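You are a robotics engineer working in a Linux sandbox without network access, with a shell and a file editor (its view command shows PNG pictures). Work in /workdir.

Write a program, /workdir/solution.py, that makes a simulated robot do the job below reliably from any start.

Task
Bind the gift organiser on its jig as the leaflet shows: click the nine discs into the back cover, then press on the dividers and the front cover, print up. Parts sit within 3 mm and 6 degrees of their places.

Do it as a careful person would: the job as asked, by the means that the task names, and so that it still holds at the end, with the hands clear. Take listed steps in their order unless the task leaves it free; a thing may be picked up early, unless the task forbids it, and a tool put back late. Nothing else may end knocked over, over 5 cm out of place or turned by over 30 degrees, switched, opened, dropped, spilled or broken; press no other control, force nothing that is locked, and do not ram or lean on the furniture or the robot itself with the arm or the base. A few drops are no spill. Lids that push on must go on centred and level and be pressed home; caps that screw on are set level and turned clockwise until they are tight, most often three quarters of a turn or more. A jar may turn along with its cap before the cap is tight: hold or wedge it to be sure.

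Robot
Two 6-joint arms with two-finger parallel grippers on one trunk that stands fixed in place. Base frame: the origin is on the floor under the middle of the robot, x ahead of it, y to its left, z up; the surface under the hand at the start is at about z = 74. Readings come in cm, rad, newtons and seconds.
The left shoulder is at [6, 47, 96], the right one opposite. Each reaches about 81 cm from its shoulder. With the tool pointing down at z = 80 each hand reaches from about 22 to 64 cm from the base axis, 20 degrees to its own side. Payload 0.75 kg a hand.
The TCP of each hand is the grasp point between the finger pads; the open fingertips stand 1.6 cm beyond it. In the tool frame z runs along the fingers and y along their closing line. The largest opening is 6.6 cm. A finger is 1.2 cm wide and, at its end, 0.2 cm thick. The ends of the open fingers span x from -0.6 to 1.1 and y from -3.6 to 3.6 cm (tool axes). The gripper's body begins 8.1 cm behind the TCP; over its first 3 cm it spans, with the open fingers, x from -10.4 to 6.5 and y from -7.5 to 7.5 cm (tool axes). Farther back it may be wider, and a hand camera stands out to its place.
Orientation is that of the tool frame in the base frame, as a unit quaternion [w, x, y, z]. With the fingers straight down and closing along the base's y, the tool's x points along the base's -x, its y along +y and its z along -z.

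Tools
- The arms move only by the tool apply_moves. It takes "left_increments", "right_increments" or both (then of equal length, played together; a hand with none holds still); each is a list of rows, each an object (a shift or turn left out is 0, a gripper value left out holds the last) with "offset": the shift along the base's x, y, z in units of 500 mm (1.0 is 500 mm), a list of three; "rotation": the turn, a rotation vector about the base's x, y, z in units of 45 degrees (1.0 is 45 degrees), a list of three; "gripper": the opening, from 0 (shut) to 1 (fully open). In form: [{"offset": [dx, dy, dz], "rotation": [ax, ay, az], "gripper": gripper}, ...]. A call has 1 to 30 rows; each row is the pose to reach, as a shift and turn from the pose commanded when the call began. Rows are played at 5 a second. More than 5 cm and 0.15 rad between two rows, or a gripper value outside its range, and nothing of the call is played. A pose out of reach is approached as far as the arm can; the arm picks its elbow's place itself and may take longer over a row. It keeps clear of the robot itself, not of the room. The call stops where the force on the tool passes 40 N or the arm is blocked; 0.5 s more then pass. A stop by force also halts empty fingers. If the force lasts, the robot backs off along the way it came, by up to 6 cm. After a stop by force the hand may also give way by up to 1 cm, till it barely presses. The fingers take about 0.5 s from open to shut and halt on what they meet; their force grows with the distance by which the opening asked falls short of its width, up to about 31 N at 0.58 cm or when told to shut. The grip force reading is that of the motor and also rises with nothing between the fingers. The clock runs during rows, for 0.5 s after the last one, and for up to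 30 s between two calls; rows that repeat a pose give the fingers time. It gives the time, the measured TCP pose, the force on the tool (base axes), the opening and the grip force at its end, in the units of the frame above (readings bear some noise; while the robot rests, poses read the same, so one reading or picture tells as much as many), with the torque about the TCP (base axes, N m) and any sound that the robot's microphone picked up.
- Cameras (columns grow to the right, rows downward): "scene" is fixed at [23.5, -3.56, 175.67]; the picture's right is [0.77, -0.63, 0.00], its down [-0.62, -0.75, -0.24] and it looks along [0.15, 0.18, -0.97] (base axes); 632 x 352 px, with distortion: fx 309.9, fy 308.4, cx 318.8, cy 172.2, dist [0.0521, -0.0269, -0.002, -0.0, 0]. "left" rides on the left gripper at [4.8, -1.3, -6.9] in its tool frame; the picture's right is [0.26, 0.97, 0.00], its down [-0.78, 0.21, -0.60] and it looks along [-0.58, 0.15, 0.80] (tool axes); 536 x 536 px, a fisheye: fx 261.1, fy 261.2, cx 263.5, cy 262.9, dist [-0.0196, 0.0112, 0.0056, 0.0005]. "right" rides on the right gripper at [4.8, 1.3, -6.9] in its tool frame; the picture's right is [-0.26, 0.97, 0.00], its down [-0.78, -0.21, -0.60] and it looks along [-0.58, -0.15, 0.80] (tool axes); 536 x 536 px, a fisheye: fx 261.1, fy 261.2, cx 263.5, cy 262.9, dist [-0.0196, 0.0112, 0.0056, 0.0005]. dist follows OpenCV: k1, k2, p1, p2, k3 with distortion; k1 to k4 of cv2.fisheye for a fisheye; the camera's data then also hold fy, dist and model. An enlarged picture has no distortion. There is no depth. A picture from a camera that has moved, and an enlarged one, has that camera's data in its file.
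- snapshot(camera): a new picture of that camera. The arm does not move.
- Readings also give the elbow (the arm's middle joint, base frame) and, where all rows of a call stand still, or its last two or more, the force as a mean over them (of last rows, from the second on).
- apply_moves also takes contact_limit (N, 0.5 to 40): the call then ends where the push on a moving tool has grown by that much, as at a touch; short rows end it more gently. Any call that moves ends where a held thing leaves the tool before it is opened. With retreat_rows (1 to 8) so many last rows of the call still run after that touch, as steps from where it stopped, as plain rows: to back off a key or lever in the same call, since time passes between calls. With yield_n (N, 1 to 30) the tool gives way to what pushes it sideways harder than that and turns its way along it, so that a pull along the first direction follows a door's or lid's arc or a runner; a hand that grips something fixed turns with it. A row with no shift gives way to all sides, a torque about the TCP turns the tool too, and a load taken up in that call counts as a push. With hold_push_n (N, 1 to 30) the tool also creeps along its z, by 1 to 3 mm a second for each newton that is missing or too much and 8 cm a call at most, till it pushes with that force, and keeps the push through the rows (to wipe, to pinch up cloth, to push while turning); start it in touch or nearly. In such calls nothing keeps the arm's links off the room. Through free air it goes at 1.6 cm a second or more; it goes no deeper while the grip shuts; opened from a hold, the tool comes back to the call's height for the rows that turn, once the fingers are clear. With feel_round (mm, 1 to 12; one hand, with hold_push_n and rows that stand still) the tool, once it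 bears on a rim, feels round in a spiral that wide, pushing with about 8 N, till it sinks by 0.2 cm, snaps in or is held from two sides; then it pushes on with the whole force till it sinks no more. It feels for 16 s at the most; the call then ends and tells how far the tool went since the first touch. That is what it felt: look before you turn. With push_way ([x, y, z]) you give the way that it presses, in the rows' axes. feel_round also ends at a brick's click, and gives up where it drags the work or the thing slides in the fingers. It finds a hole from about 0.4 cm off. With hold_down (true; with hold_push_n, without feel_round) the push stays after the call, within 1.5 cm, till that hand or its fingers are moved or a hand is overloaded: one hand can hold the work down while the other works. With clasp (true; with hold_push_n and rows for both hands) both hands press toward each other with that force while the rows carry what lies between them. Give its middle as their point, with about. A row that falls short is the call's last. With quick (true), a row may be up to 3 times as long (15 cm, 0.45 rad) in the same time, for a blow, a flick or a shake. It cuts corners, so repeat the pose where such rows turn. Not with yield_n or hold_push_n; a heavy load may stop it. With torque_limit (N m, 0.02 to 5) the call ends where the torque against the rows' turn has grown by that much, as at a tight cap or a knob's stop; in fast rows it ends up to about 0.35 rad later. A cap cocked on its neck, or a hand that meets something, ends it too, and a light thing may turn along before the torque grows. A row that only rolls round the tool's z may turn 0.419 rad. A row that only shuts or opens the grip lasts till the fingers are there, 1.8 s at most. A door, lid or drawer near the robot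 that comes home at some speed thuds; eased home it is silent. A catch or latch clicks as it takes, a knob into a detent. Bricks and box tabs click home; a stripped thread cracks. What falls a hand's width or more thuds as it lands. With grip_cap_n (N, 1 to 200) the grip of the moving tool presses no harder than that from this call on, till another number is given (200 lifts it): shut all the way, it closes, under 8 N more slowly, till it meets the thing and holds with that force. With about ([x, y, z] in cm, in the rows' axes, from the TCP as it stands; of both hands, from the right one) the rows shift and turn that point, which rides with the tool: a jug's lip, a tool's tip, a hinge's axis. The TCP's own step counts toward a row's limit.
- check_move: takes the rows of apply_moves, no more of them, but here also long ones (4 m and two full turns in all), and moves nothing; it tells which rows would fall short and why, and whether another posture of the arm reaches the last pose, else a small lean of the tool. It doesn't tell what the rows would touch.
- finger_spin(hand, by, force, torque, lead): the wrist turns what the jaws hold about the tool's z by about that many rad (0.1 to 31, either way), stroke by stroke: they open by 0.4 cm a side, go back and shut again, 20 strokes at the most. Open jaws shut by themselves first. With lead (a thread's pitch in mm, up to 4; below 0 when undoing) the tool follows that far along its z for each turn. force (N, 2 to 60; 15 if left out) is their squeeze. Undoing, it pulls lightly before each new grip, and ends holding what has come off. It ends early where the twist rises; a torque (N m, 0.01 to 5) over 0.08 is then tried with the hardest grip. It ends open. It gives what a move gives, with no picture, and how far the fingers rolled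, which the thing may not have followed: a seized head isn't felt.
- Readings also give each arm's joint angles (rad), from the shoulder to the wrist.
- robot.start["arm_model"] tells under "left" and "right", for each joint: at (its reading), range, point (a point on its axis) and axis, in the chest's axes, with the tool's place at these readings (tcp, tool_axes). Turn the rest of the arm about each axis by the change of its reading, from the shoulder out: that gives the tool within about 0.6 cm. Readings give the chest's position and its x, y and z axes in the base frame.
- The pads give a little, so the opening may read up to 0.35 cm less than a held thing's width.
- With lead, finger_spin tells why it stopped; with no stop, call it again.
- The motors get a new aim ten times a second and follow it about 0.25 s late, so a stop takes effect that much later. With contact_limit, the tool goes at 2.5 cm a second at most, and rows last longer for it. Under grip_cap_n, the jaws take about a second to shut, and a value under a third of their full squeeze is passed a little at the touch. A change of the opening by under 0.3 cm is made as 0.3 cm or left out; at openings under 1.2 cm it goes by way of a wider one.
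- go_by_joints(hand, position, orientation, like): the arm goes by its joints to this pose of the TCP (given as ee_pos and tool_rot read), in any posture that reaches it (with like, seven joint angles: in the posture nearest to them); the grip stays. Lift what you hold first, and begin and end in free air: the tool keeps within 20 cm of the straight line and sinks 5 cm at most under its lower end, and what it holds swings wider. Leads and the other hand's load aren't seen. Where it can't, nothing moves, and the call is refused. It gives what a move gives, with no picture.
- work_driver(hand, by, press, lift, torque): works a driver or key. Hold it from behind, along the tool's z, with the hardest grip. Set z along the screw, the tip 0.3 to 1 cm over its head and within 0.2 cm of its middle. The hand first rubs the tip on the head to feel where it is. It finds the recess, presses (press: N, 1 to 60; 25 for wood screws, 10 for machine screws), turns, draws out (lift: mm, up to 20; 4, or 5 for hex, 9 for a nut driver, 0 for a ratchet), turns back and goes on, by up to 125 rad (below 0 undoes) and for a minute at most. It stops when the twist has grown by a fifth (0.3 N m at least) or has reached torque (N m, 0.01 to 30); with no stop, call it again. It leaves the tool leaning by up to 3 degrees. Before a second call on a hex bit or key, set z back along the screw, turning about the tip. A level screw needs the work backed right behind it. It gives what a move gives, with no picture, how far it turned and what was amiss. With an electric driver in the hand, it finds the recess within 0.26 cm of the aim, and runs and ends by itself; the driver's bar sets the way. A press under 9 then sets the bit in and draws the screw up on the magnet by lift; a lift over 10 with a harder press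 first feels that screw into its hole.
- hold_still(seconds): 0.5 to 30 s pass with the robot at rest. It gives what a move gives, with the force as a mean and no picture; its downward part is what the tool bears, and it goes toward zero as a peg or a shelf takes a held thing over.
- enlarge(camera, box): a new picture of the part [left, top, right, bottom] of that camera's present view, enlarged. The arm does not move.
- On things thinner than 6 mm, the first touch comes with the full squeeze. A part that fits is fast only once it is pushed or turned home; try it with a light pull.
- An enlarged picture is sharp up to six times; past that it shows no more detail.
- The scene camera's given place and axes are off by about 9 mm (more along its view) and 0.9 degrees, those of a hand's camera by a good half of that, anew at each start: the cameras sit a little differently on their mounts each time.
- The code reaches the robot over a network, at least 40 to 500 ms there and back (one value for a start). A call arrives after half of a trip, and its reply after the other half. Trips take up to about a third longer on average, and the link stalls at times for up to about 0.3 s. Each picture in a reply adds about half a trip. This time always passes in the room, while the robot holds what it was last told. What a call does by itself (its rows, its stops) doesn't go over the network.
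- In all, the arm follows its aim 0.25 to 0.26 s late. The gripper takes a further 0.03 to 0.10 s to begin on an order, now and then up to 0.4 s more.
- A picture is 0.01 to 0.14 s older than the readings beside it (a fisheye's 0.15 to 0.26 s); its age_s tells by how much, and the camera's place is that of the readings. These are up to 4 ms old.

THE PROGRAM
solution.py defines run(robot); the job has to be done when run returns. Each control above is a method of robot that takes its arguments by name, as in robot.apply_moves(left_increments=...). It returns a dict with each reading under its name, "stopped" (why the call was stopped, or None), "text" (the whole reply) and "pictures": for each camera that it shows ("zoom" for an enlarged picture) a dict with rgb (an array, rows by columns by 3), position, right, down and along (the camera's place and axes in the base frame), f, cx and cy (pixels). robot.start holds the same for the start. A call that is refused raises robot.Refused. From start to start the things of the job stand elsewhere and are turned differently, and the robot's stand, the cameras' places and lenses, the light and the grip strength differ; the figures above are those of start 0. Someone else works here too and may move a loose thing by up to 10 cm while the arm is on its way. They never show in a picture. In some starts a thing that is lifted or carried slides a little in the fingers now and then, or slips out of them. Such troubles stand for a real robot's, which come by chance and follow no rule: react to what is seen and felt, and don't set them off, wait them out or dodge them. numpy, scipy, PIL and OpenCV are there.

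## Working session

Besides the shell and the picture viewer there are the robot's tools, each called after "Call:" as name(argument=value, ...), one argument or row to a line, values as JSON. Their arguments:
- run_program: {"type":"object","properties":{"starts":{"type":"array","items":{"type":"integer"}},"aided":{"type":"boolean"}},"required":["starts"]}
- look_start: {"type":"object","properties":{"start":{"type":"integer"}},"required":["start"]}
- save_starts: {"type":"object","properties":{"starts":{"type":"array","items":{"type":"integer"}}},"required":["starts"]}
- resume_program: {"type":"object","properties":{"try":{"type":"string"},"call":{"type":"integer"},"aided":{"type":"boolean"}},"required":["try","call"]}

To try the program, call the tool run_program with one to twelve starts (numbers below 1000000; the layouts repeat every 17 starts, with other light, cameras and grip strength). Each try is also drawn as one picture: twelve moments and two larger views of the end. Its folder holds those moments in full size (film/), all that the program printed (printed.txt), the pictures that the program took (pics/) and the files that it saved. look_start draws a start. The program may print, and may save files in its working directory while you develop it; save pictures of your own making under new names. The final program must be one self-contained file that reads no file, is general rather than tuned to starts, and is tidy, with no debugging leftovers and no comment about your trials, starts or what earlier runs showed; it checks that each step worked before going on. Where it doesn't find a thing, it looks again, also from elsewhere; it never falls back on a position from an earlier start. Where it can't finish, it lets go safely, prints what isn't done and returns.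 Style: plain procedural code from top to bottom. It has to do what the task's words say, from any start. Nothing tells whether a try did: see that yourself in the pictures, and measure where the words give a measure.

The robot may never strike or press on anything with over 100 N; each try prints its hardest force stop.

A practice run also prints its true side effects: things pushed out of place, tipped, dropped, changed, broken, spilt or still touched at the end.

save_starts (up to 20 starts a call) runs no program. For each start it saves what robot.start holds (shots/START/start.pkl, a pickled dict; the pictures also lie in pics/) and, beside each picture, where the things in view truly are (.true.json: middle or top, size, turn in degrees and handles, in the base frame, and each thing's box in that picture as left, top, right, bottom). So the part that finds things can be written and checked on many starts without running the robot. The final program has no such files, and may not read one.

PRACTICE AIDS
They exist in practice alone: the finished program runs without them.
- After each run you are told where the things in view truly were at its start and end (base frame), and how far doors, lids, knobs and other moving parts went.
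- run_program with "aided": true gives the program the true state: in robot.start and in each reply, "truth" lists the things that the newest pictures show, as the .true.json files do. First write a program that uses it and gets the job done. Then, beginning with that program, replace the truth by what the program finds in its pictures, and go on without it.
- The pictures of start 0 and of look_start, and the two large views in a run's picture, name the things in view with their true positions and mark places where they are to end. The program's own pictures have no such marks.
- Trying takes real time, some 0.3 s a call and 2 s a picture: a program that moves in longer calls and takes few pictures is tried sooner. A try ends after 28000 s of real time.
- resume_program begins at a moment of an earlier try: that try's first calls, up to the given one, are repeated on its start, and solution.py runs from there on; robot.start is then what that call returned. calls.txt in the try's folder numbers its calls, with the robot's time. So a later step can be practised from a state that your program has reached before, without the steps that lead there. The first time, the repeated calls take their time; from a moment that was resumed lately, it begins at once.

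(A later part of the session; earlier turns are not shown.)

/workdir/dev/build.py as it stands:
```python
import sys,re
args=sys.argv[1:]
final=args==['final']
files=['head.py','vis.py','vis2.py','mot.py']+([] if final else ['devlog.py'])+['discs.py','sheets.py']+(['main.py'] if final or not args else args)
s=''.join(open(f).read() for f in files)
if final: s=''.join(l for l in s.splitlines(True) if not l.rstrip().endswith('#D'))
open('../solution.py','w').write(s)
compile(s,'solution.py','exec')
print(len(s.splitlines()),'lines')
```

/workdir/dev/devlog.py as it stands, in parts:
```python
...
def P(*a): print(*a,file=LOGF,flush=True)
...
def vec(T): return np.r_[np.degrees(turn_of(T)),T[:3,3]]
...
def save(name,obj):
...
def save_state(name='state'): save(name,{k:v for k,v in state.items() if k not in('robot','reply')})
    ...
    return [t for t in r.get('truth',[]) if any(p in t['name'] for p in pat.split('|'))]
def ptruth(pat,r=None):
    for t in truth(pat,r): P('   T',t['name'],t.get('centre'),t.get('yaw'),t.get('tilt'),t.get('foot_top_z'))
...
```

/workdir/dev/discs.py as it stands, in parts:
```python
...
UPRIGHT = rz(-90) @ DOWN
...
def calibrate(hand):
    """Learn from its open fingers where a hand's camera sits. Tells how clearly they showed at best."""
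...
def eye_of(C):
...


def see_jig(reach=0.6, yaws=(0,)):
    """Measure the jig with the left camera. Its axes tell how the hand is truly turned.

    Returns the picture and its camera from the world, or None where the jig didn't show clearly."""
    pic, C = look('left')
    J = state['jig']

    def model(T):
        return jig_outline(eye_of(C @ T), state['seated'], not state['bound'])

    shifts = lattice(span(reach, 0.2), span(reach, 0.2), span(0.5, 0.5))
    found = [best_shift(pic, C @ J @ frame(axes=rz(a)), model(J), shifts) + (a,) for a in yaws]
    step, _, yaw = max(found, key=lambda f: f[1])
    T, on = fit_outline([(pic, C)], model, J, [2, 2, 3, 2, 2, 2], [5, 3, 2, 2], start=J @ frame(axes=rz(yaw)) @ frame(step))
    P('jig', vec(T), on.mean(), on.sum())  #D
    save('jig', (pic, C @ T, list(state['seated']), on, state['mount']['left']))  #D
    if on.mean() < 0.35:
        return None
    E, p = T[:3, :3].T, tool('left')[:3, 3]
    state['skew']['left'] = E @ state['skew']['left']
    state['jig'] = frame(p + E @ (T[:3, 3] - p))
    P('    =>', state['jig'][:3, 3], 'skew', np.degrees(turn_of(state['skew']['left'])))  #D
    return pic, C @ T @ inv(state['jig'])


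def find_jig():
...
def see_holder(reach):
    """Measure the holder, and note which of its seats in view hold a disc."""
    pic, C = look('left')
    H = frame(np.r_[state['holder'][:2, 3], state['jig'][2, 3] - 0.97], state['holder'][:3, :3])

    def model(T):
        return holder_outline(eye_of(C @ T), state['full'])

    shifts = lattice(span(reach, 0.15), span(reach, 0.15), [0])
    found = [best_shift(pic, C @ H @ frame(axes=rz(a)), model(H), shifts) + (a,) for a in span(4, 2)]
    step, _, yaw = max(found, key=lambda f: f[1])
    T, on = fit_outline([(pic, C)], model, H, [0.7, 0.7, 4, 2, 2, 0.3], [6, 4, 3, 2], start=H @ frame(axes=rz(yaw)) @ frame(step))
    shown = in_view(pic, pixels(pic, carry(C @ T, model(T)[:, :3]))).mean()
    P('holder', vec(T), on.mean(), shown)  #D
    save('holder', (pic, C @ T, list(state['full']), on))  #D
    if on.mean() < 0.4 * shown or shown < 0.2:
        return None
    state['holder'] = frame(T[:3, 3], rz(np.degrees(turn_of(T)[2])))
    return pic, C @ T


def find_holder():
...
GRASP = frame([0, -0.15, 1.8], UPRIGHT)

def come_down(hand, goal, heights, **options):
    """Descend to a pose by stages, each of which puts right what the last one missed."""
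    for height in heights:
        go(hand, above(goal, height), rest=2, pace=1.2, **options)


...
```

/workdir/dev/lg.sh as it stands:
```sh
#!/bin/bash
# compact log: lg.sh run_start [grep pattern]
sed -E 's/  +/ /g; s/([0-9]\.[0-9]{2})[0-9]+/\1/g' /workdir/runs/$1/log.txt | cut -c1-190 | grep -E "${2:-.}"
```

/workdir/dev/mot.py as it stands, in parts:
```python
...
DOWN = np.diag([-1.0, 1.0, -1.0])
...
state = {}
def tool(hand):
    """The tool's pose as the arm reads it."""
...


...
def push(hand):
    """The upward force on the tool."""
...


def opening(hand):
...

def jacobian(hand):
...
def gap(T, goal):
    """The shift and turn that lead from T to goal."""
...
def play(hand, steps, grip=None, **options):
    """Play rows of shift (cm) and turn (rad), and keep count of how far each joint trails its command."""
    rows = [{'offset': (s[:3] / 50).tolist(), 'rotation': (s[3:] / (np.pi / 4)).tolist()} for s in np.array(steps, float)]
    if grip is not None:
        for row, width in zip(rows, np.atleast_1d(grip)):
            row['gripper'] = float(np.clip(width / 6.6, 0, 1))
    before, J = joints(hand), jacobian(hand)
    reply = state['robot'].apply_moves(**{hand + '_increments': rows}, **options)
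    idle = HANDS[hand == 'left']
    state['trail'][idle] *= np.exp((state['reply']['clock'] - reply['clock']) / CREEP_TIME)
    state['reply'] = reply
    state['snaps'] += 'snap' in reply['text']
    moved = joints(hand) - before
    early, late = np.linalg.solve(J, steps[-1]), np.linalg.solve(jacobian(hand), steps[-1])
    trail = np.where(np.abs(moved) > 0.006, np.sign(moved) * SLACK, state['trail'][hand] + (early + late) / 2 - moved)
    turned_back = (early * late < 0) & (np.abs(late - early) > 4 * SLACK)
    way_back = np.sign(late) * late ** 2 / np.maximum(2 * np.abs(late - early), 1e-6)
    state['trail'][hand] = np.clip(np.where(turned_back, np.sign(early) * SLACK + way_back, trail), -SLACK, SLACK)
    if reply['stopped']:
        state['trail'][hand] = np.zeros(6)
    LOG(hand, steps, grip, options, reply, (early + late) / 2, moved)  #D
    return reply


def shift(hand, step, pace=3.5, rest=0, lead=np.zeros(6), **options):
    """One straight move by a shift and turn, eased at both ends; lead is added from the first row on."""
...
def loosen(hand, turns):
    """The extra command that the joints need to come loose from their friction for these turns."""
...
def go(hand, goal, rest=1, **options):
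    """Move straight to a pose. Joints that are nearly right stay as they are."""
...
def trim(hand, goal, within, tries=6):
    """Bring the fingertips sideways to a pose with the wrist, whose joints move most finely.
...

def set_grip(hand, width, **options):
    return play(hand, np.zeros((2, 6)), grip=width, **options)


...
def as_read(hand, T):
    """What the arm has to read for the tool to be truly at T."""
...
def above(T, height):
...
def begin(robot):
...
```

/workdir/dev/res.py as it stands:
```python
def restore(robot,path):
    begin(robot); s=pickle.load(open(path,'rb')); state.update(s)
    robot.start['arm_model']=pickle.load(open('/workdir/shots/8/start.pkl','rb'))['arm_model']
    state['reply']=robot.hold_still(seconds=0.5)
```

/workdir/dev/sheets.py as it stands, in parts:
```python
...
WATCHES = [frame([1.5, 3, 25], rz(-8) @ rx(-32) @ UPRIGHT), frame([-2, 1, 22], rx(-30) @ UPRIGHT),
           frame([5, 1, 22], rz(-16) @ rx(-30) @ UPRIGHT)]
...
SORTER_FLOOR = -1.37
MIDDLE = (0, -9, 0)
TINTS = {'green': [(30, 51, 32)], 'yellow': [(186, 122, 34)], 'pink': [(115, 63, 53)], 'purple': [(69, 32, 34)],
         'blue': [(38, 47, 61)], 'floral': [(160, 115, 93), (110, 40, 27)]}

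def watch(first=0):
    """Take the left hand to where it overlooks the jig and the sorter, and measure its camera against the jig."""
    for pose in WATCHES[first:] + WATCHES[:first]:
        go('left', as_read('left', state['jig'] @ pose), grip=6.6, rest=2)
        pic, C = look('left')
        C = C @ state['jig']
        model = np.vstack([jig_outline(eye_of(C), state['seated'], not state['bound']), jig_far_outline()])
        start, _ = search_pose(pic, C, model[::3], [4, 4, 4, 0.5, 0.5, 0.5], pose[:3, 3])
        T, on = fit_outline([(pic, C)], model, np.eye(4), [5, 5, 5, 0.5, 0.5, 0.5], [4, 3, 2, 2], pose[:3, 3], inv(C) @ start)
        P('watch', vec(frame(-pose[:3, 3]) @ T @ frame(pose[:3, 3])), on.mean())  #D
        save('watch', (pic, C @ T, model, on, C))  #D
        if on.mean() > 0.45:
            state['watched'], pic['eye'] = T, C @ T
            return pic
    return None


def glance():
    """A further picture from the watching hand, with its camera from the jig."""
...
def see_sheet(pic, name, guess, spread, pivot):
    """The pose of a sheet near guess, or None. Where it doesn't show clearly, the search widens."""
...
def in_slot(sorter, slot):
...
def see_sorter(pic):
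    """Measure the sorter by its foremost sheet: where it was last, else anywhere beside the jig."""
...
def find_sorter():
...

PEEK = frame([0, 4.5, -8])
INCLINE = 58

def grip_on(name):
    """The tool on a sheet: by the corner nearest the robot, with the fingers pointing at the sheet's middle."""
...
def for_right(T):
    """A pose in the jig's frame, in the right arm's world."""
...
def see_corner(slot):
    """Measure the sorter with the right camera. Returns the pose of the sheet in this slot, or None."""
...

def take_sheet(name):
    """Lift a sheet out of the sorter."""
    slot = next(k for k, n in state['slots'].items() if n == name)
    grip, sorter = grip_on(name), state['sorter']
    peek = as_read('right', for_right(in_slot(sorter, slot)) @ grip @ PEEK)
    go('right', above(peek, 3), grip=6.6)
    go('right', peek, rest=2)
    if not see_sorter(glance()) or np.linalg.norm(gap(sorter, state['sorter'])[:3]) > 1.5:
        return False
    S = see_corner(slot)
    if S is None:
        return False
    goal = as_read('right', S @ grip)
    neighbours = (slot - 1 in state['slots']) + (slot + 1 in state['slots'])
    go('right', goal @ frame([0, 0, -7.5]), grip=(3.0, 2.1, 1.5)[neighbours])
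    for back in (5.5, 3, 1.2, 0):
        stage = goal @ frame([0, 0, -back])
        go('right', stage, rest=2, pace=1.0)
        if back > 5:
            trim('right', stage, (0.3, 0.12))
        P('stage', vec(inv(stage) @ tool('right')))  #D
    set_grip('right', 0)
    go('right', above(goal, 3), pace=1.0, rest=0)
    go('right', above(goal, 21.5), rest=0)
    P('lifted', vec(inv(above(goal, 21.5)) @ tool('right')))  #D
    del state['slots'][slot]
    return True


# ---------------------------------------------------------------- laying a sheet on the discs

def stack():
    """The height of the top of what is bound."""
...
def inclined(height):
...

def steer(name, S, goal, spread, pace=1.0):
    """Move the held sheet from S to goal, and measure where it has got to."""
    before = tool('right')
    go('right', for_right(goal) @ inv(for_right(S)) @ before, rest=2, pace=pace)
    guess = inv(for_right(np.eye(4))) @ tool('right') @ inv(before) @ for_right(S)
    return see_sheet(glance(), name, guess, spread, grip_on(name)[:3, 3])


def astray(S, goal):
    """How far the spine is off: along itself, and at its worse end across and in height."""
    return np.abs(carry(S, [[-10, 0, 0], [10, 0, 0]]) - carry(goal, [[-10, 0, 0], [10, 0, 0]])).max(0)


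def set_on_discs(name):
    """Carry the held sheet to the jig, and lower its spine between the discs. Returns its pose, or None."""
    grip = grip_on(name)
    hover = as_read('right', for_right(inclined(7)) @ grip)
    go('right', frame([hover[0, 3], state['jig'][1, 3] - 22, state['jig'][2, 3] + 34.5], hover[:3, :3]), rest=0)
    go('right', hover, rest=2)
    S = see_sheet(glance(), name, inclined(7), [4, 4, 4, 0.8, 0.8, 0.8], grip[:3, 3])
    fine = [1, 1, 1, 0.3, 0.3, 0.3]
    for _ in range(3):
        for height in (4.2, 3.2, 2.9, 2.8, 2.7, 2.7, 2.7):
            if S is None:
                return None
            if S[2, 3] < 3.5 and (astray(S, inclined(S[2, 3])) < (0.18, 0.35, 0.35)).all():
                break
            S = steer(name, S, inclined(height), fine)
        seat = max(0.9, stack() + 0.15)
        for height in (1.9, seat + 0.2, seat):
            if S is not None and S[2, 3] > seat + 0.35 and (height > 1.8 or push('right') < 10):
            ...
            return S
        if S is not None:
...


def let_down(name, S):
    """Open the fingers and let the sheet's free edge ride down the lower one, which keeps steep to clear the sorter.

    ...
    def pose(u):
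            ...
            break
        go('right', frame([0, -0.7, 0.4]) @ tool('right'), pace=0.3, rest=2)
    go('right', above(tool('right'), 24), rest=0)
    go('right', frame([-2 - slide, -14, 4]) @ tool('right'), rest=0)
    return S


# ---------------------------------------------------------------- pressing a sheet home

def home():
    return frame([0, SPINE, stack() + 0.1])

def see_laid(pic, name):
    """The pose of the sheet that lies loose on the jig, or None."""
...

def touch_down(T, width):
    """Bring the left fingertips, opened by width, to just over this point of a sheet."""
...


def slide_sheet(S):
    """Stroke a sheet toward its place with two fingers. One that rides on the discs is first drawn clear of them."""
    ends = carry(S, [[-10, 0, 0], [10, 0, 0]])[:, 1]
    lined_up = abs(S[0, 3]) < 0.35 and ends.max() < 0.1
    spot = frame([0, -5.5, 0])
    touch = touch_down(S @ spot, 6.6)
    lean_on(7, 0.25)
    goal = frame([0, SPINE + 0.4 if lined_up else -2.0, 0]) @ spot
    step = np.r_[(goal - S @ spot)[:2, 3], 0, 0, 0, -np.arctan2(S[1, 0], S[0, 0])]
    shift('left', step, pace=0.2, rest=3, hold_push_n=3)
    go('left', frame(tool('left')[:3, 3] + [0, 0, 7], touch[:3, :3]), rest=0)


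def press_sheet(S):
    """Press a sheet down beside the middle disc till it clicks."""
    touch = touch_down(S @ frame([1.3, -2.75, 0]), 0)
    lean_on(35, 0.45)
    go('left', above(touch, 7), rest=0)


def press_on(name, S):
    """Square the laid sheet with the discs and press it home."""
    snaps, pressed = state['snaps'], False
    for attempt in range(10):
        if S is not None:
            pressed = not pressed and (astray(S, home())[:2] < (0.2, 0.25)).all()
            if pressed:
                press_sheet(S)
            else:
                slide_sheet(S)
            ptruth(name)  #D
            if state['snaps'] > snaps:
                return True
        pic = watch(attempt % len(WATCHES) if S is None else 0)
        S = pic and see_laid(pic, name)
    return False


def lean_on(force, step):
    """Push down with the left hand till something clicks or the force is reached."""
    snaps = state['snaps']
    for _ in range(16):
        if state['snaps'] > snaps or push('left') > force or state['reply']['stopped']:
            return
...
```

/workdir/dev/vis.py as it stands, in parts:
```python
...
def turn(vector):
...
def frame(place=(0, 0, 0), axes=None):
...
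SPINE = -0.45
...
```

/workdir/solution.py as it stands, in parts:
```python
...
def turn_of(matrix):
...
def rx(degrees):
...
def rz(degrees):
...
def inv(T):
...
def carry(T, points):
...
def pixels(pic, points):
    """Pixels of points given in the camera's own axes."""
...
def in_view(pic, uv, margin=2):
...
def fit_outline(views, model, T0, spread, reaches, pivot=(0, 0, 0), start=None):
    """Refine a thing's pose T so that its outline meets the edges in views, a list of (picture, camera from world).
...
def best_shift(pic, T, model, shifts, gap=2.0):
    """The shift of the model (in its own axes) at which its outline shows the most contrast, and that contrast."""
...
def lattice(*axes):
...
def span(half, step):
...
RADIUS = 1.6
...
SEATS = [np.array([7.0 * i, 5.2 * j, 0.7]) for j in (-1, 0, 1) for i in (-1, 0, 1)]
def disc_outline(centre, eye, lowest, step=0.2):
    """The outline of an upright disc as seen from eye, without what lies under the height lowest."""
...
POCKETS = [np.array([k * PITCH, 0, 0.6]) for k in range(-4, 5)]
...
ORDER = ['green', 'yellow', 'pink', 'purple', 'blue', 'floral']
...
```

View /tmp/a.png

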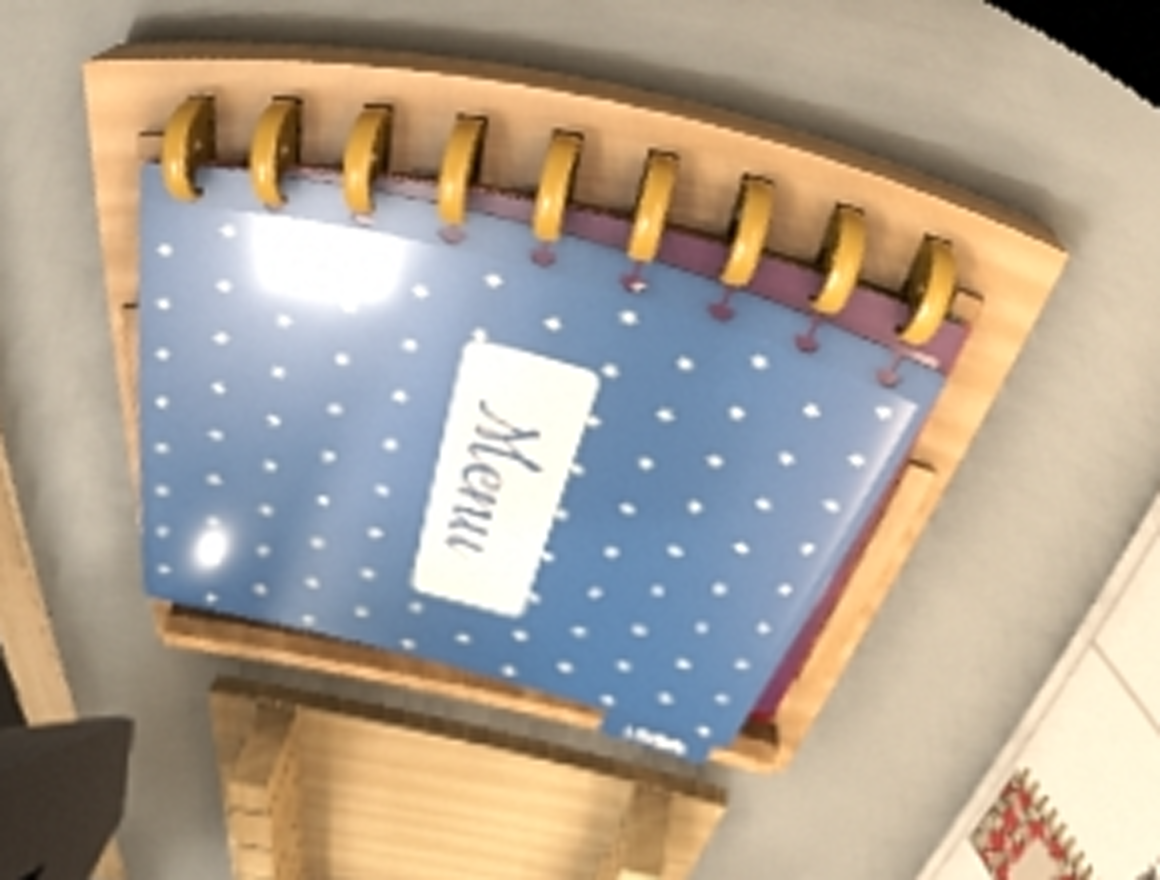

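```bash
cd /workdir/dev && python3 - <<'EOF'
s=open('sheets.py').read()
a=s.index("    goal = frame([0, SPINE + 0.4 if lined_up"); b=s.index("def press_sheet(")
s=s[:a]+'''    step = (frame([0, SPINE + 0.3 if lined_up else -2.0, 0]) @ spot - S @ spot)[:3, 3]
    goal = frame(tool('left')[:3, 3] + step, turn([0, 0, -np.arctan2(S[1, 0], S[0, 0])]) @ tool('left')[:3, :3])
    for _ in range(4):
        step = gap(tool('left'), goal) * [1, 1, 0, 0, 0, 1]
        if np.linalg.norm(step[:2]) < 0.2 or state['snaps'] > snaps:
            break
        shift('left', step, pace=0.2, rest=3, hold_push_n=3)
    shift('left', [0, 0, 7], pace=1.0)


'''+s[b:]
s=s.replace('''    touch = touch_down(S @ spot, 6.6)
    lean_on(7, 0.25)''','''    snaps = state['snaps']
    touch_down(S @ spot, 6.6)
    lean_on(6, 0.25)''')
open('sheets.py','w').write(s)
EOF
cat > e14.py <<'EOF'
def run(robot):
    restore(robot,'/workdir/runs/022_start8/state0.pkl')
    name='blue'; pic=watch(); S=see_laid(pic,name)
    print(press_on(name,S))
EOF
sed -i 's/for attempt in range(10):/for attempt in range(6):/' sheets.py; python3 build.py res.py e14.py
```

```text
1149 lines
```

Call:
resume_program(
  try="022_start8",
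  call=490,
  aided=true,
)

```text
start 8: the program ran to its end; ended at 957 s after 88 calls; force stops 0; side effects: none; picture: runs/025_start8/film.png
truly, at the start (base frame, cm): gold binding disc middle [31.9, 38.4, 76.3], turned -85.0 degrees; gold binding disc middle [32.3, 33.2, 76.3], turned -85.0 degrees; gold binding disc middle [32.7, 28.0, 76.3], turned -85.0 degrees; gold binding disc middle [38.8, 39.0, 76.3], turned -85.0 degrees; gold binding disc middle [39.3, 33.8, 76.3], turned -85.0 degrees; gold binding disc middle [39.7, 28.6, 76.3], turned -85.0 degrees; gold binding disc middle [45.8, 39.5, 76.3], turned -85.0 degrees; gold binding disc middle [46.2, 34.4, 76.3], turned -85.0 degrees; gold binding disc middle [46.7, 29.2, 76.3], turned -85.0 degrees; green budget divider middle [39.4, -19.9, 84.7], turned 90.0 degrees; yellow gifts divider middle [39.4, -10.9, 84.7], turned 90.0 degrees; pink cards divider middle [39.4, -22.9, 84.7], turned 90.0 degrees; purple party divider middle [39.4, -13.9, 84.7], turned 90.0 degrees; blue menu divider middle [39.4, -16.9, 84.7], turned 90.0 degrees; floral front cover middle [39.4, -26.0, 84.7], turned -90.0 degrees; red check back cover middle [39.4, 7.8, 76.7], turned -90.0 degrees
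truly, at the end (base frame, cm): gold binding disc middle [44.5, 17.8, 77.2], turned -90.0 degrees; gold binding disc middle [36.9, 17.8, 77.2], turned -90.0 degrees; gold binding disc middle [29.3, 17.8, 77.2], turned -90.0 degrees; gold binding disc middle [47.1, 17.8, 77.2], turned -90.0 degrees; gold binding disc middle [39.5, 17.8, 77.2], turned -90.0 degrees; gold binding disc middle [31.8, 17.8, 77.2], turned -89.0 degrees; gold binding disc middle [49.6, 17.8, 77.2], turned -90.0 degrees; gold binding disc middle [42.0, 17.8, 77.2], turned -90.0 degrees; gold binding disc middle [34.4, 17.8, 77.2], turned -90.0 degrees; green budget divider middle [39.5, 7.8, 76.8], turned -90.0 degrees; yellow gifts divider middle [39.4, 7.8, 77.0], turned -90.0 degrees; pink cards divider middle [39.4, 7.8, 77.2], turned -90.0 degrees; purple party divider middle [39.4, 7.8, 77.4], turned -90.0 degrees; blue menu divider middle [38.9, 7.3, 78.0], turned -94.0 degrees; floral front cover middle [39.7, -26.4, 84.7], turned 90.0 degrees; red check back cover middle [39.5, 7.8, 76.7], turned -90.0 degrees
False
```

```bash
cd /workdir/dev; ./lg.sh 025_start8 'CLOCK|sheet|flat|T |hold_push|snap' | cut -c1-130
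```

```text
sheet blue [-0.87 1.81 -7.57 0.06 -0.3 1.89] 0.97 [-0.87 1.81 -7.57 0.06 0.15 0.67]
 817.3 l [ 0.67 -1.75 0. ] 13 {'hold_push_n': 3} p [39.41 10.89 79.8 ] F [-12.5, 14.3, 7.6] w 6.55 0.0 
 819.4 l [ 0.15 -0.49 0. ] 6 {'hold_push_n': 3} p [39.72 10.41 79.83] F [-11.9, 15.0, 6.4] w 6.55 0.1 
 T blue menu divider [38.7, 7.1, 78.0] -94.0 3 [77.4, 78.6]
sheet blue [-2.1 -0.49 -4.21 -0.01 -1.18 1.12] 0.97 [-2.1 -0.49 -4.21 -0.01 -0.73 -0.1 ]
 840.6 l [0.41 1.01 0. ] 9 {'hold_push_n': 3} p [39.23 11.18 79.58] F [7.6, -14.3, 8.4] w 6.58 0.1 
 843.3 l [0.44 1.1 0. ] 9 {'hold_push_n': 3} p [39.43 11.98 79.52] F [6.1, -16.5, 7.7] w 6.58 0.1 
 845.2 l [0.24 0.3 0. ] 5 {'hold_push_n': 3} p [39.79 12.52 79.51] F [4.4, -11.6, 9.1] w 6.58 0.0 
 847.0 l [-0.12 -0.24 0. ] 5 {'hold_push_n': 3} p [39.79 12.53 79.51] F [-0.4, -5.9, 7.6] w 6.58 0.1 
 T blue menu divider [38.7, 7.1, 78.0] -94.0 3 [77.4, 78.6]
sheet blue [-2.14 -0.47 -4.49 0.01 -1.14 1.11] 0.96 [-2.14 -0.47 -4.49 0.01 -0.69 -0.11]
 868.6 l [0.42 0.97 0. ] 9 {'hold_push_n': 3} p [39.17 11.17 79.63] F [5.4, -13.8, 9.5] w 6.55 0.0 
 871.2 l [0.39 1.06 0. ] 9 {'hold_push_n': 3} p [39.45 12.06 79.57] F [5.9, -17.6, 8.4] w 6.58 0.1 
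 873.0 l [0.11 0.17 0. ] 5 {'hold_push_n': 3} p [39.46 12.06 79.57] F [3.9, -14.4, 7.5] w 6.55 0.1 
 T blue menu divider [38.7, 7.1, 78.0] -94.0 3 [77.4, 78.6]
sheet blue [-2.09 -0.46 -4.43 0. -1.14 1.1 ] 0.97 [-2.09 -0.46 -4.43 0. -0.69 -0.12]
 894.5 l [0.42 0.97 0. ] 9 {'hold_push_n': 3} p [39.1 11.34 79.62] F [6.0, -14.9, 8.6] w 6.58 0.2 
 897.1 l [0.41 1.05 0. ] 9 {'hold_push_n': 3} p [39.27 11.93 79.57] F [5.9, -16.2, 7.5] w 6.55 0.0 
 899.1 l [0.24 0.46 0. ] 6 {'hold_push_n': 3} p [39.49 12.47 79.52] F [4.5, -14.9, 7.6] w 6.55 0.1 
 T blue menu divider [38.7, 7.1, 78.0] -94.0 3 [77.4, 78.6]
sheet blue [-2.08 -0.47 -4.53 0.03 -1.13 1.13] 0.96 [-2.08 -0.47 -4.53 0.03 -0.68 -0.09]
 923.5 l [0.4 0.96 0. ] 9 {'hold_push_n': 3} p [39.31 11.18 79.59] F [5.9, -13.8, 9.6] w 6.55 0.1 
 926.2 l [0.37 1.07 0. ] 9 {'hold_push_n': 3} p [39.48 11.98 79.54] F [7.3, -18.1, 8.0] w 6.58 0.0 
 928.0 l [0.2 0.27 0. ] 5 {'hold_push_n': 3} p [39.56 12.14 79.52] F [5.0, -14.9, 7.7] w 6.55 0.0 
 T blue menu divider [38.7, 7.1, 78.0] -94.0 3 [77.4, 78.6]
sheet blue [ 1.01 -0.23 -4.57 0.01 -1.16 1.02] 0.96 [ 1.01 -0.23 -4.57 0.01 -0.71 -0.2 ]
 946.4 l [0.43 0.99 0. ] 9 {'hold_push_n': 3} p [39.11 11.11 79.61] F [8.5, -16.5, 7.2] w 6.58 0.1 
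 949.0 l [0.46 1.08 0. ] 9 {'hold_push_n': 3} p [39.41 12.02 79.58] F [5.7, -16.1, 6.4] w 6.58 0.2 
 950.9 l [0.16 0.17 0. ] 5 {'hold_push_n': 3} p [39.44 12.09 79.56] F [3.1, -13.0, 7.0] w 6.55 0.1 
 T blue menu divider [38.9, 7.3, 78.0] -94.0 3 [77.4, 78.6]
sheet blue [-2.15 -0.54 -3.7 0.02 -1. 1.1 ] 0.97 [-2.15 -0.54 -3.7 0.02 -0.55 -0.12]
```

```bash
cd /workdir/dev; grep -n -E ' 82[0-9]\.' ../runs/025_start8/calls.txt; cat > e15.py <<'EOF'
def stroke(S,x,y,width,force,wig):
    spot=frame([x,y,0]); touch_down(S@spot,width); lean_on(force+3,0.25)
    step=(frame([0,SPINE+0.5,0])@spot-S@spot)[:3,3]
    goal=frame(tool('left')[:3,3]+step,turn([0,0,-np.arctan2(S[1,0],S[0,0])])@tool('left')[:3,:3])
    for _ in range(4):
        step=gap(tool('left'),goal)*[1,1,0,0,0,1]
        if np.linalg.norm(step[:2])<0.2 or state['snaps']: break
        t=np.linspace(0,1,17)[1:]
        rows=np.outer(t,step); rows[:,0]+=wig*np.sin(4*np.pi*t)
        play('left',np.vstack([rows,rows[-1:],rows[-1:]]),hold_push_n=force)
    shift('left',[0,0,7],pace=1.0)
def run(robot):
    restore(robot,'/workdir/runs/022_start8/state0.pkl'); state['snaps']=0
    name='blue'
    for v in [(0,-5.5,0,3,0),(0,-11,0,3,0),(7,-3.5,0,3,0),(0,-5.5,0,3,1.0),(0,-5.5,0,10,0),(0,-11,0,8,1.0)]:
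        S=see_laid(watch(),name)
        if abs(S[1,0])<0.02: break
        P('VAR',v); stroke(S,*v); ptruth(name)
        if state['snaps']: break
EOF
python3 build.py res.py e15.py
```

```text
504:504 821.6 s apply_moves
505:505 822.0 s snapshot
506:506 824.8 s apply_moves
507:507 825.1 s snapshot
508:508 828.6 s apply_moves
1164 lines
```

Call:
resume_program(
  try="025_start8",
  call=504,
  aided=true,
)

```text
start 8: the program ran to its end; ended at 901 s after 34 calls; force stops 0; side effects: none; picture: runs/026_start8/film.png
truly, at the start (base frame, cm): gold binding disc middle [31.9, 38.4, 76.3], turned -85.0 degrees; gold binding disc middle [32.3, 33.2, 76.3], turned -85.0 degrees; gold binding disc middle [32.7, 28.0, 76.3], turned -85.0 degrees; gold binding disc middle [38.8, 39.0, 76.3], turned -85.0 degrees; gold binding disc middle [39.3, 33.8, 76.3], turned -85.0 degrees; gold binding disc middle [39.7, 28.6, 76.3], turned -85.0 degrees; gold binding disc middle [45.8, 39.5, 76.3], turned -85.0 degrees; gold binding disc middle [46.2, 34.4, 76.3], turned -85.0 degrees; gold binding disc middle [46.7, 29.2, 76.3], turned -85.0 degrees; green budget divider middle [39.4, -19.9, 84.7], turned 90.0 degrees; yellow gifts divider middle [39.4, -10.9, 84.7], turned 90.0 degrees; pink cards divider middle [39.4, -22.9, 84.7], turned 90.0 degrees; purple party divider middle [39.4, -13.9, 84.7], turned 90.0 degrees; blue menu divider middle [39.4, -16.9, 84.7], turned 90.0 degrees; floral front cover middle [39.4, -26.0, 84.7], turned -90.0 degrees; red check back cover middle [39.4, 7.8, 76.7], turned -90.0 degrees
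truly, at the end (base frame, cm): gold binding disc middle [44.5, 17.8, 77.2], turned -90.0 degrees; gold binding disc middle [36.9, 17.8, 77.2], turned -90.0 degrees; gold binding disc middle [29.2, 17.8, 77.2], turned -90.0 degrees; gold binding disc middle [47.0, 17.8, 77.2], turned -90.0 degrees; gold binding disc middle [39.4, 17.8, 77.2], turned -90.0 degrees; gold binding disc middle [31.8, 17.8, 77.2], turned -89.0 degrees; gold binding disc middle [49.6, 17.8, 77.2], turned -90.0 degrees; gold binding disc middle [41.9, 17.8, 77.2], turned -90.0 degrees; gold binding disc middle [34.3, 17.8, 77.2], turned -90.0 degrees; green budget divider middle [39.4, 7.8, 76.8], turned -90.0 degrees; yellow gifts divider middle [39.4, 7.8, 77.0], turned -90.0 degrees; pink cards divider middle [39.3, 7.8, 77.2], turned -90.0 degrees; purple party divider middle [39.4, 7.8, 77.4], turned -90.0 degrees; blue menu divider middle [39.3, 7.8, 77.6], turned -90.0 degrees; floral front cover middle [39.7, -26.4, 84.7], turned 90.0 degrees; red check back cover middle [39.4, 7.8, 76.7], turned -90.0 degrees
```

```bash
cd /workdir/dev; ./lg.sh 026_start8 'VAR|sheet|flat|T |hold_push|snap' | cut -c1-120
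```

```text
sheet blue [-2.03 -0.4 -4.21 0. -1.18 1.14] 0.96 [-2.03 -0.4 -4.21 0. -0.73 -0.08]
VAR (0, -5.5, 0, 3, 0)
 844.7 l [ 0.4 1.21 -0. ] 18 {'hold_push_n': 3} p [39.19 11.39 79.55] F [1.6, -9.5, 7.1] w 0.0 24.7 
 849.2 l [ 0.43 1.07 -0. ] 18 {'hold_push_n': 3} p [39.34 12.17 79.51] F [5.9, -16.6, 8.1] w 0.0 24.5 
 853.8 l [ 0.28 0.29 -0. ] 18 {'hold_push_n': 3} p [39.38 12.3 79.5 ] F [1.3, -12.4, 8.0] w 0.0 24.5 
 858.2 l [ 0.24 0.16 -0. ] 18 {'hold_push_n': 3} p [40.15 13.27 79.45] F [-1.0, -4.5, 8.1] w 0.0 24.8 
 T blue menu divider [38.8, 7.2, 78.0] -94.0 3 [77.4, 78.6]
sheet blue [-2.19 -0.52 -3.86 0. -1.02 1.1 ] 0.97 [-2.19 -0.52 -3.86 0. -0.57 -0.12]
VAR (0, -11, 0, 3, 0)
 881.3 l [ 0.74 1.03 -0. ] 18 {'hold_push_n': 3} p [39.05 6.2 79.83] F [7.6, -15.0, 7.4] w 0.0 25.4 
 885.8 l [ 0.53 0.83 -0. ] 18 {'hold_push_n': 3} p [40.04 7.42 79.42] F [-1.2, -0.8, 7.0] w 0.0 25.8 
 890.2 l [-0.46 -0.39 -0. ] 18 {'hold_push_n': 3} p [40.03 7.43 79.37] F [8.9, -8.2, 6.8] w 0.0 26.1 
 894.7 l [-0.45 -0.4 -0. ] 18 {'hold_push_n': 3} p [39.9 7.38 79.4 ] F [0.7, 3.8, 7.9] w 0.0 25.9 
 T blue menu divider [39.3, 7.8, 77.6] -90.0 0 [77.6, 77.7]
sheet blue [ 0.25 0.01 -0.49 -0.03 -0.41 1.08] 0.92 [ 0.25 0.01 -0.49 -0.03 0.04 -0.14]
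flat [ 0.05 0. -0.53 -0.03 -0.45 1.02]
```

```bash
cd /workdir/dev && cp discs.py /tmp/discs_old.py && cp sheets.py /tmp/sheets_old.py && python3 - <<'EOF'
s=open('mot.py').read()
s=s.replace("""    state['snaps'] += 'snap' in reply['text']
""","""    state['snaps'] += 'snap' in reply['text']
""")
s=s.replace('''def set_grip(hand, width, **options):
    return play(hand, np.zeros((2, 6)), grip=width, **options)
''','''def height_over(hand, goal):
    return tool(hand)[2, 3] - goal[2, 3]


def come_down(hand, goal, heights):
    """Descend toward a pose by stages, each of which puts right what the last one missed. It never turns back up."""
    for height in heights:
        if height_over(hand, goal) > height + 0.2:
            go(hand, above(goal, height), rest=2, pace=1.2)


def sink(hand, goal, height):
    """Descend a last short way, with the wrist alone keeping the fingertips over the pose."""
    miss, J = gap(tool(hand), above(goal, height)), jacobian(hand)
    turns = np.linalg.solve(J, [0, 0, min(miss[2], -0.1), 0, 0, 0])
    turns[3:5] += 0.8 * np.linalg.solve(J[:2, 3:5], np.clip(miss[:2], -0.4, 0.4))
    shift(hand, J @ turns, pace=0.3, rest=2, lead=loosen(hand, turns))


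def lean_on(hand, force, step):
    """Push down till something clicks or the force is reached. Returns how far the command then lies too deep."""
    snaps, aim = state['snaps'], tool(hand)[2, 3]
    for _ in range(14):
        if state['snaps'] > snaps or push(hand) > force:
            break
        if shift(hand, [0, 0, -step], pace=0.25, rest=2)['stopped']:
            return 0
        aim -= step
    return tool(hand)[2, 3] - aim


def set_grip(hand, width):
    play(hand, np.zeros((2, 6)), grip=width)
''')
open('mot.py','w').write(s)

s=open('discs.py').read()
s=s.replace('''    shown = in_view(pic, pixels(pic, carry(C @ T, model(T)[:, :3]))).mean()
    P('holder', vec(T), on.mean(), shown)  #D
    save('holder', (pic, C @ T, list(state['full']), on))  #D
    if on.mean() < 0.4 * shown or shown < 0.2:
        return None
    state['holder'] = frame(T[:3, 3], rz(np.degrees(turn_of(T)[2])))
    return pic, C @ T
''','''    points = model(T)[:, :3]
    shown = in_view(pic, pixels(pic, carry(C @ T, points)))
    rim = shown & ((np.abs(points[:, 0]) > 9.9) | (np.abs(points[:, 1]) > 7.9))
    P('holder', vec(T), on[0, shown].mean(), on[0, rim].mean(), shown.mean())  #D
    save('holder', (pic, C @ T, list(state['full']), on))  #D
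    if shown.mean() < 0.2 or on[0, shown].mean() < 0.4 or on[0, rim].sum() < 0.35 * rim.sum():
        return False
    state['holder'] = frame(T[:3, 3], rz(np.degrees(turn_of(T)[2])))
    return True
''')
s=s.replace('"""Measure the holder, and note which of its seats in view hold a disc."""','"""Measure the holder with the left camera. Tells whether it showed within reach of where it was."""')
s=s.replace("    points = model(T)[:, :3]\n","    points = outline[:, :3]\n")
s=s.replace('''    T, on = fit_outline([(pic, C)], model, H, [0.7, 0.7, 4, 2, 2, 0.3], [6, 4, 3, 2], start=H @ frame(axes=rz(yaw)) @ frame(step))
''','''    start = H @ frame(axes=rz(yaw)) @ frame(step)
    outline = model(start)
    T, on = fit_outline([(pic, C)], outline, H, [0.7, 0.7, 4, 2, 2, 0.3], [6, 4, 3, 2], start=start)
''')
a=s.index("def come_down(")
s=s[:a]+'''def holds_disc():
    return 0.35 < opening('left') < 0.85


def take_disc():
    """Lift the next disc out of the holder. Tells whether the hand then holds it."""
    def goal():
        return as_read('left', state['holder'] @ frame(SEATS[seat]) @ GRASP)

    seat = state['full'][0]
    go('left', above(goal(), 5), grip=2.2)
    seen = see_holder(0.9)
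    if seen:
        come_down('left', goal(), (3.2, 1.9))
        seen = see_holder(0.3)
    if not seen:
        shift('left', [0, 0, 6])
        find_holder()
        return False
    trim('left', above(goal(), height_over('left', goal())), (0.2, 0.2))
    come_down('left', goal(), (0.7, 0))
    trim('left', above(goal(), height_over('left', goal())), (0.15, 0.1))
    P('grasp', vec(inv(goal()) @ tool('left')))  #D
    set_grip('left', 0)
    state['full'].remove(seat)
    if not holds_disc():
        state['full'].append(seat)
        set_grip('left', 2.2)
    go('left', above(goal(), 2.5), pace=0.8, rest=0)
    go('left', above(goal(), 6), rest=0)
    return holds_disc()


def held_disc(pic):
    """Where the disc is between the fingers, in the tool's axes."""
    mount, guess = state['mount']['left'], inv(GRASP)

    def model(T):
        outline = disc_outline(np.zeros(3), eye_of(mount @ T), -RADIUS, 0.07)
        return outline[(outline[:, 1] > 0.9) | ((outline[:, 1] < 0) & (np.abs(outline[:, 6]) < 0.6))]

    step, _ = best_shift(pic, mount @ guess, model(guess), lattice(span(0.1, 0.05), span(0.8, 0.1), span(0.8, 0.2)))
    T, on = fit_outline([(pic, mount)], model, guess, [0.1, 0.3, 0.3, 0.05, 0.4, 0.3], [4, 3, 2], start=guess @ frame(step))
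    P('held', vec(inv(guess) @ T), on.mean())  #D
    save('held', (pic, mount @ T, on))  #D
    return frame(T[:3, 3], guess[:3, :3])


def hover_disc(k):
    """Bring the held disc right over pocket k. Returns what the arm has to read with it seated, or None."""
    goal = as_read('left', state['jig'] @ frame(POCKETS[k]) @ GRASP)
    go('left', above(goal, 5))
    come_down('left', goal, (3.6, 2.7))
    for _ in range(4):
        pic = holds_disc() and (see_jig() or see_jig(1.2, span(4, 2)))
        if not pic:
            return None
        goal = as_read('left', state['jig'] @ frame(POCKETS[k]) @ inv(held_disc(pic)))
        P('hover', gap(goal, tool('left'))[:3])  #D
        if (np.abs(gap(tool('left'), goal)[:3]) < (0.1, 0.25, 1.85)).all():
            break
        come_down('left', goal, (1.6,))
        trim('left', above(goal, height_over('left', goal)), (0.12, 0.04))
    return goal


def seat_disc(k):
    """Lower the held disc into pocket k and press till it clicks. A disc that misses is lifted and tried again."""
    snaps = state['snaps']
    for attempt in range(4):
        goal = hover_disc(k)
        if not holds_disc():
            return False
        if goal is None:
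            find_jig_again()
            continue
        sink('left', goal, 1.0)
        sink('left', goal, 0.4)
        P('at', gap(goal, tool('left'))[:3])  #D
        if push('left') > 10 and height_over('left', goal) > 0.6:
            shift('left', [0, 0, 4], pace=0.8)
            continue
        shift('left', [0, 0, lean_on('left', 33, 0.35) + 0.3], pace=0.6, rest=1)
        P('end', gap(goal, tool('left'))[:3])  #D
        if state['snaps'] == snaps and height_over('left', goal) > 0.6:
            shift('left', [0, 0, 4], pace=0.8)
            continue
        set_grip('left', 1.5)
        go('left', above(goal, 2.5), pace=0.8, rest=0)
        go('left', above(goal, 5), rest=0)
        if state['snaps'] == snaps:
            press_at(frame(POCKETS[k] + [0, 0, RADIUS]))
        return state['snaps'] > snaps
    return False


def find_jig_again():
    """Measure the jig afresh from over its middle."""
    go('left', above(tool('left'), 5))
    go('left', as_read('left', state['jig'] @ frame([0, -3, 13], UPRIGHT)))
    see_jig(1.2, span(8, 2))


def touch_down(T, width, lean=0):
    """Bring the left fingertips, opened by width, to just over a point in the jig's frame."""
    touch = as_read('left', state['jig'] @ T @ frame(axes=rx(-lean)) @ frame([0, 0, 1.85], UPRIGHT))
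    go('left', above(touch, 6), grip=width)
    come_down('left', touch, (2.5, 0.7))


def press_at(T):
    """Press on a point in the jig's frame with the shut left fingers till something clicks."""
    touch_down(T, 0)
    shift('left', [0, 0, lean_on('left', 33, 0.45) + 6], pace=2)


def bind_discs():
    """Click a disc into each pocket. Tells whether all nine are in."""
    for _ in range(18):
        k = len(state['seated'])
        if k == len(POCKETS) or not state['full']:
            break
        P('=== DISC', k, state['reply']['clock'])  #D
        save_state()  #D
        if take_disc():
            if seat_disc(k):
                state['seated'].append(k)
            elif holds_disc():
                break
    return len(state['seated']) == len(POCKETS)
'''
s=s.replace("Returns the picture and its camera from the world, or None where the jig didn't show clearly.","Returns the picture, or None where the jig didn't show clearly.")
s=s.replace("    return pic, C @ T @ inv(state['jig'])\n","    return pic\n")
open('discs.py','w').write(s)

s=open('sheets.py').read()
s=s.replace("PEEK = frame([0, 4.5, -8])\n","PEEKS = [frame([0, 4.5, -8]), frame([0, -4.5, -8]), frame([1, 6, -10])]\n")
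a=s.index("def take_sheet("); b=s.index("# ---------------------------------------------------------------- laying a sheet")
s=s[:a]+'''def holds_sheet():
    """Shut on nothing, the fingers meet, and their motor presses less."""
    return opening('right') < 0.5 and (opening('right') > 0.015 or state['reply']['right_gripper_force'] > state['idle'] + 6)


def sorter_stays():
    before = state['sorter']
    return see_sorter(glance()) and np.abs(carry(before, CORNERS) - carry(state['sorter'], CORNERS)).max() < 1.5


def take_sheet(name, attempt):
    """Lift a sheet out of the sorter. Tells whether the hand then holds it."""
    slot = next(k for k, n in state['slots'].items() if n == name)
    grip = grip_on(name)
    peek = as_read('right', for_right(in_slot(state['sorter'], slot)) @ grip @ PEEKS[attempt % len(PEEKS)])
    go('right', above(peek, 3), grip=6.6)
    go('right', peek, rest=2)
    S = see_corner(slot) if sorter_stays() else None
    if S is None:
        go('right', above(peek, 10))
        return False
    goal = as_read('right', S @ grip)
    jaws = (3.0, 2.1, 1.5)[(slot - 1 in state['slots']) + (slot + 1 in state['slots'])]
    go('right', goal @ frame([0, 0, -7.5]), grip=jaws)
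    for back in (5.5, 3, 1.2, 0):
        stage = goal @ frame([0, 0, -back])
        go('right', stage, rest=2, pace=1.0)
        if back > 5:
            trim('right', stage, (0.3, 0.12))
        P('stage', vec(inv(stage) @ tool('right')))  #D
        if push('right') > 14:
            break
    if push('right') <= 14 and sorter_stays():
        set_grip('right', 0)
    if not holds_sheet():
        set_grip('right', jaws)
        go('right', goal @ frame([0, 0, -7.5]), pace=1.5)
        go('right', above(goal, 15))
        return False
    go('right', above(goal, 3), pace=1.0, rest=0)
    if holds_sheet():
        go('right', above(goal, 21.5), rest=0)
    P('lifted', vec(inv(above(goal, 21.5)) @ tool('right')))  #D
    if not holds_sheet():
        go('right', above(goal, 21.5))
        return False
    del state['slots'][slot]
    return True


'''+s[b:]
s=s.replace("MIDDLE = (0, -9, 0)\n","MIDDLE = (0, -9, 0)\nCORNERS = [(-10, 0, 0), (10, 0, 0)]\n")
s=s.replace("carry(S, [[-10, 0, 0], [10, 0, 0]]) - carry(goal, [[-10, 0, 0], [10, 0, 0]])","carry(S, CORNERS) - carry(goal, CORNERS)")
a=s.index("def steer("); b=s.index("def astray(")
s=s[:a]+'''def see_held(name, guess, spread):
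    """The pose of the sheet in the right hand, if need be from other viewpoints, or None."""
    for n in range(len(WATCHES)):
        pic = holds_sheet() and (watch(n) if n else glance())
        S = see_sheet(pic, name, guess, spread, grip_on(name)[:3, 3]) if pic else None
        if S is not None:
            return S
    return None


def steer(name, S, goal, pace=1.0):
    """Move the held sheet from S to goal, and measure where it has got to."""
    before = tool('right')
    go('right', for_right(goal) @ inv(for_right(S)) @ before, rest=2, pace=pace)
    guess = inv(for_right(np.eye(4))) @ tool('right') @ inv(before) @ for_right(S)
    return see_held(name, guess, [1, 1, 1, 0.3, 0.3, 0.3])


'''+s[b:]
a=s.index("    S = see_sheet(glance(), name, inclined(7)"); b=s.index("def let_down(")
s=s[:a]+'''    S = see_held(name, inclined(7), [4, 4, 4, 0.8, 0.8, 0.8])
    seat = max(0.9, stack() + 0.15)
    for _ in range(3):
        for height in (4.2, 3.2, 2.9, 2.8, 2.7, 2.7, 2.7):
            if S is None:
                return None
            if S[2, 3] < 3.5 and (astray(S, inclined(S[2, 3])) < (0.18, 0.35, 0.35)).all():
                break
            S = steer(name, S, inclined(height))
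        for height in (1.9, seat + 0.2, seat):
            if S is not None and S[2, 3] > seat + 0.35 and (height > 1.8 or push('right') < 10):
                S = steer(name, S, inclined(height), 0.4)
        if S is None or (S[2, 3] < seat + 0.6 and (astray(S, inclined(S[2, 3])) < (0.5, 0.7, 0.5)).all()):
            return S
        S = steer(name, S, inclined(4.5))
    return None


'''+s[b:]
s=s.replace('''        go('right', frame([0, -0.7, 0.4]) @ tool('right'), pace=0.3, rest=2)
    go('right', above(tool('right'), 24), rest=0)
    go('right', frame([-2 - slide, -14, 4]) @ tool('right'), rest=0)
    return S
''','''        go('right', frame([0, -0.7, 0.4]) @ tool('right'), pace=0.3, rest=2)
    return S


def withdraw():
    """Take the right hand straight up and then back over the sorter."""
    T, jig = tool('right'), state['jig'][:3, 3]
    go('right', frame(np.r_[T[:2, 3], jig[2] + 29], T[:3, :3]), rest=0)
    go('right', frame(jig + [-10, -31, 33], T[:3, :3]), rest=0, grip=6.6)
''')
a=s.index("def touch_down(")
s=s[:a]+'''def slide_sheet(S):
    """Stroke a sheet toward its place. One that rides on the discs is first drawn clear of them, and turned with two fingers."""
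    yaw, spot = np.arctan2(S[1, 0], S[0, 0]), frame([0, -10.5, 0])
    lined_up = abs(S[0, 3]) < 0.35 and carry(S, CORNERS)[:, 1].max() < 0.1
    way = (frame([0, SPINE + 0.3 if lined_up else -2.0, 0]) @ spot - S @ spot)[:3, 3] * [1, 1, 0]
    snaps = state['snaps']
    touch_down(S @ spot, 6.6 if abs(yaw) > 0.09 else 0, 12)
    lean_on('left', 6, 0.25)
    goal = frame(tool('left')[:3, 3] + way, turn([0, 0, -yaw]) @ tool('left')[:3, :3])
    for _ in range(4):
        step = gap(tool('left'), goal) * [1, 1, 0, 0, 0, 1]
        if step[:3] @ way < 0.15 * np.linalg.norm(way) or state['snaps'] > snaps:
            break
        shift('left', step, pace=0.15, rest=2, hold_push_n=3)
    shift('left', [0, 0, 7], pace=1.0)


def press_on(name, S):
    """Square the laid sheet with the discs and press it home. Tells whether it clicked."""
    snaps, pressed = state['snaps'], False
    for attempt in range(9):
        if S is not None:
            pressed = not pressed and (astray(S, home())[:2] < 0.2 + 0.04 * attempt).all()
            if pressed:
                press_at(S @ frame([1.3, -2.75, 0]))
            else:
                slide_sheet(S)
            ptruth(name)  #D
            if state['snaps'] > snaps:
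                return True
        pic = watch(attempt % len(WATCHES) if S is None else 0)
        S = pic and see_laid(pic, name)
    return False


def bind_sheet(name):
    """Take a sheet from the sorter, lay it on the discs and press it home. Tells whether it is bound."""
    P('=====', name, state['reply']['clock'])  #D
    save_state()  #D
    if not any(find_sorter() and take_sheet(name, attempt) for attempt in range(5)):
        return False
    snaps = state['snaps']
    S = set_on_discs(name)
    ptruth(name)  #D
    if holds_sheet():
        if S is None:
            S = inclined(2.6)
            go('right', as_read('right', for_right(S) @ grip_on(name)), rest=2, pace=1.0)
        S = let_down(name, S)
    withdraw()
    ptruth(name)  #D
    return state['snaps'] > snaps or press_on(name, S)
'''
open('sheets.py','w').write(s)
open('main.py','w').write('''

# ---------------------------------------------------------------- the job

PARK = frame([32, -38, 110], DOWN)


def prepare():
    """Take the right hand out of the way, and learn its camera and how its fingers feel when empty."""
    go('right', frame(np.r_[tool('right')[:2, 3], PARK[2, 3] - 4], DOWN), grip=6.6)
    for place in ([0, 0, 0], [5, -8, -6], [0, 12, 0]):
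        go('right', frame(place) @ PARK)
        if calibrate('right') > 0.8:
            break
    set_grip('right', 0)
    state['idle'] = state['reply']['right_gripper_force']
    set_grip('right', 6.6)


def work():
    """Do the job step by step. Returns what isn't done, or None."""
    prepare()
    if not find_jig():
        return 'the jig was not found; nothing is bound'
    if not find_holder():
        return 'the disc holder was not found; nothing is bound'
    if not bind_discs():
        return 'only %d of the nine discs clicked in; no sheet is bound' % len(state['seated'])
    for name in ORDER:
        if not bind_sheet(name):
            return 'these sheets are not bound: ' + ', '.join(ORDER[len(state['bound']):])
        state['bound'].append(name)
    return None


def clear_hands():
    """Set down a disc that is still held, and lift the left hand clear of the work."""
    if holds_disc():
        go('left', above(tool('left'), 4))
        touch_down(frame([0, -8, 1.5]), 0)
        lean_on('left', 7, 0.3)
        set_grip('left', 2.2)
    T = tool('left')
    go('left', frame(np.r_[T[:2, 3], max(T[2, 3], 100)], T[:3, :3]))
    set_grip('left', 6.6)


def run(robot):
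    begin(robot)
    try:
        undone = work()
    except robot.Refused as refusal:
        undone = 'a move was refused (%s) with %d discs and %d sheets bound' % (refusal, len(state['seated']), len(state['bound']))
    clear_hands()
    print('Not done: ' + undone if undone else 'Done: nine discs, five dividers and the front cover clicked home.')
''')
open('head.py','w').write('''"""Bind the gift organiser on its jig.

The left hand clicks the nine discs into the back cover. Then, sheet by sheet, the right hand takes a sheet from the
sorter and lays it on the discs while the left camera watches, and the left hand presses it home. Things are measured
by fitting their outlines to the pictures of the hand cameras. Lengths are in cm.
"""
''')
EOF
sed -i 's/^def ptruth(pat,r=None):/def ptruth(pat,r=None):\n    if "truth" not in state["robot"].start: return/' devlog.py; python3 build.py && python3 -m pyflakes ../solution.py
```

```text
1329 lines
python3.13: No module named pyflakes
```

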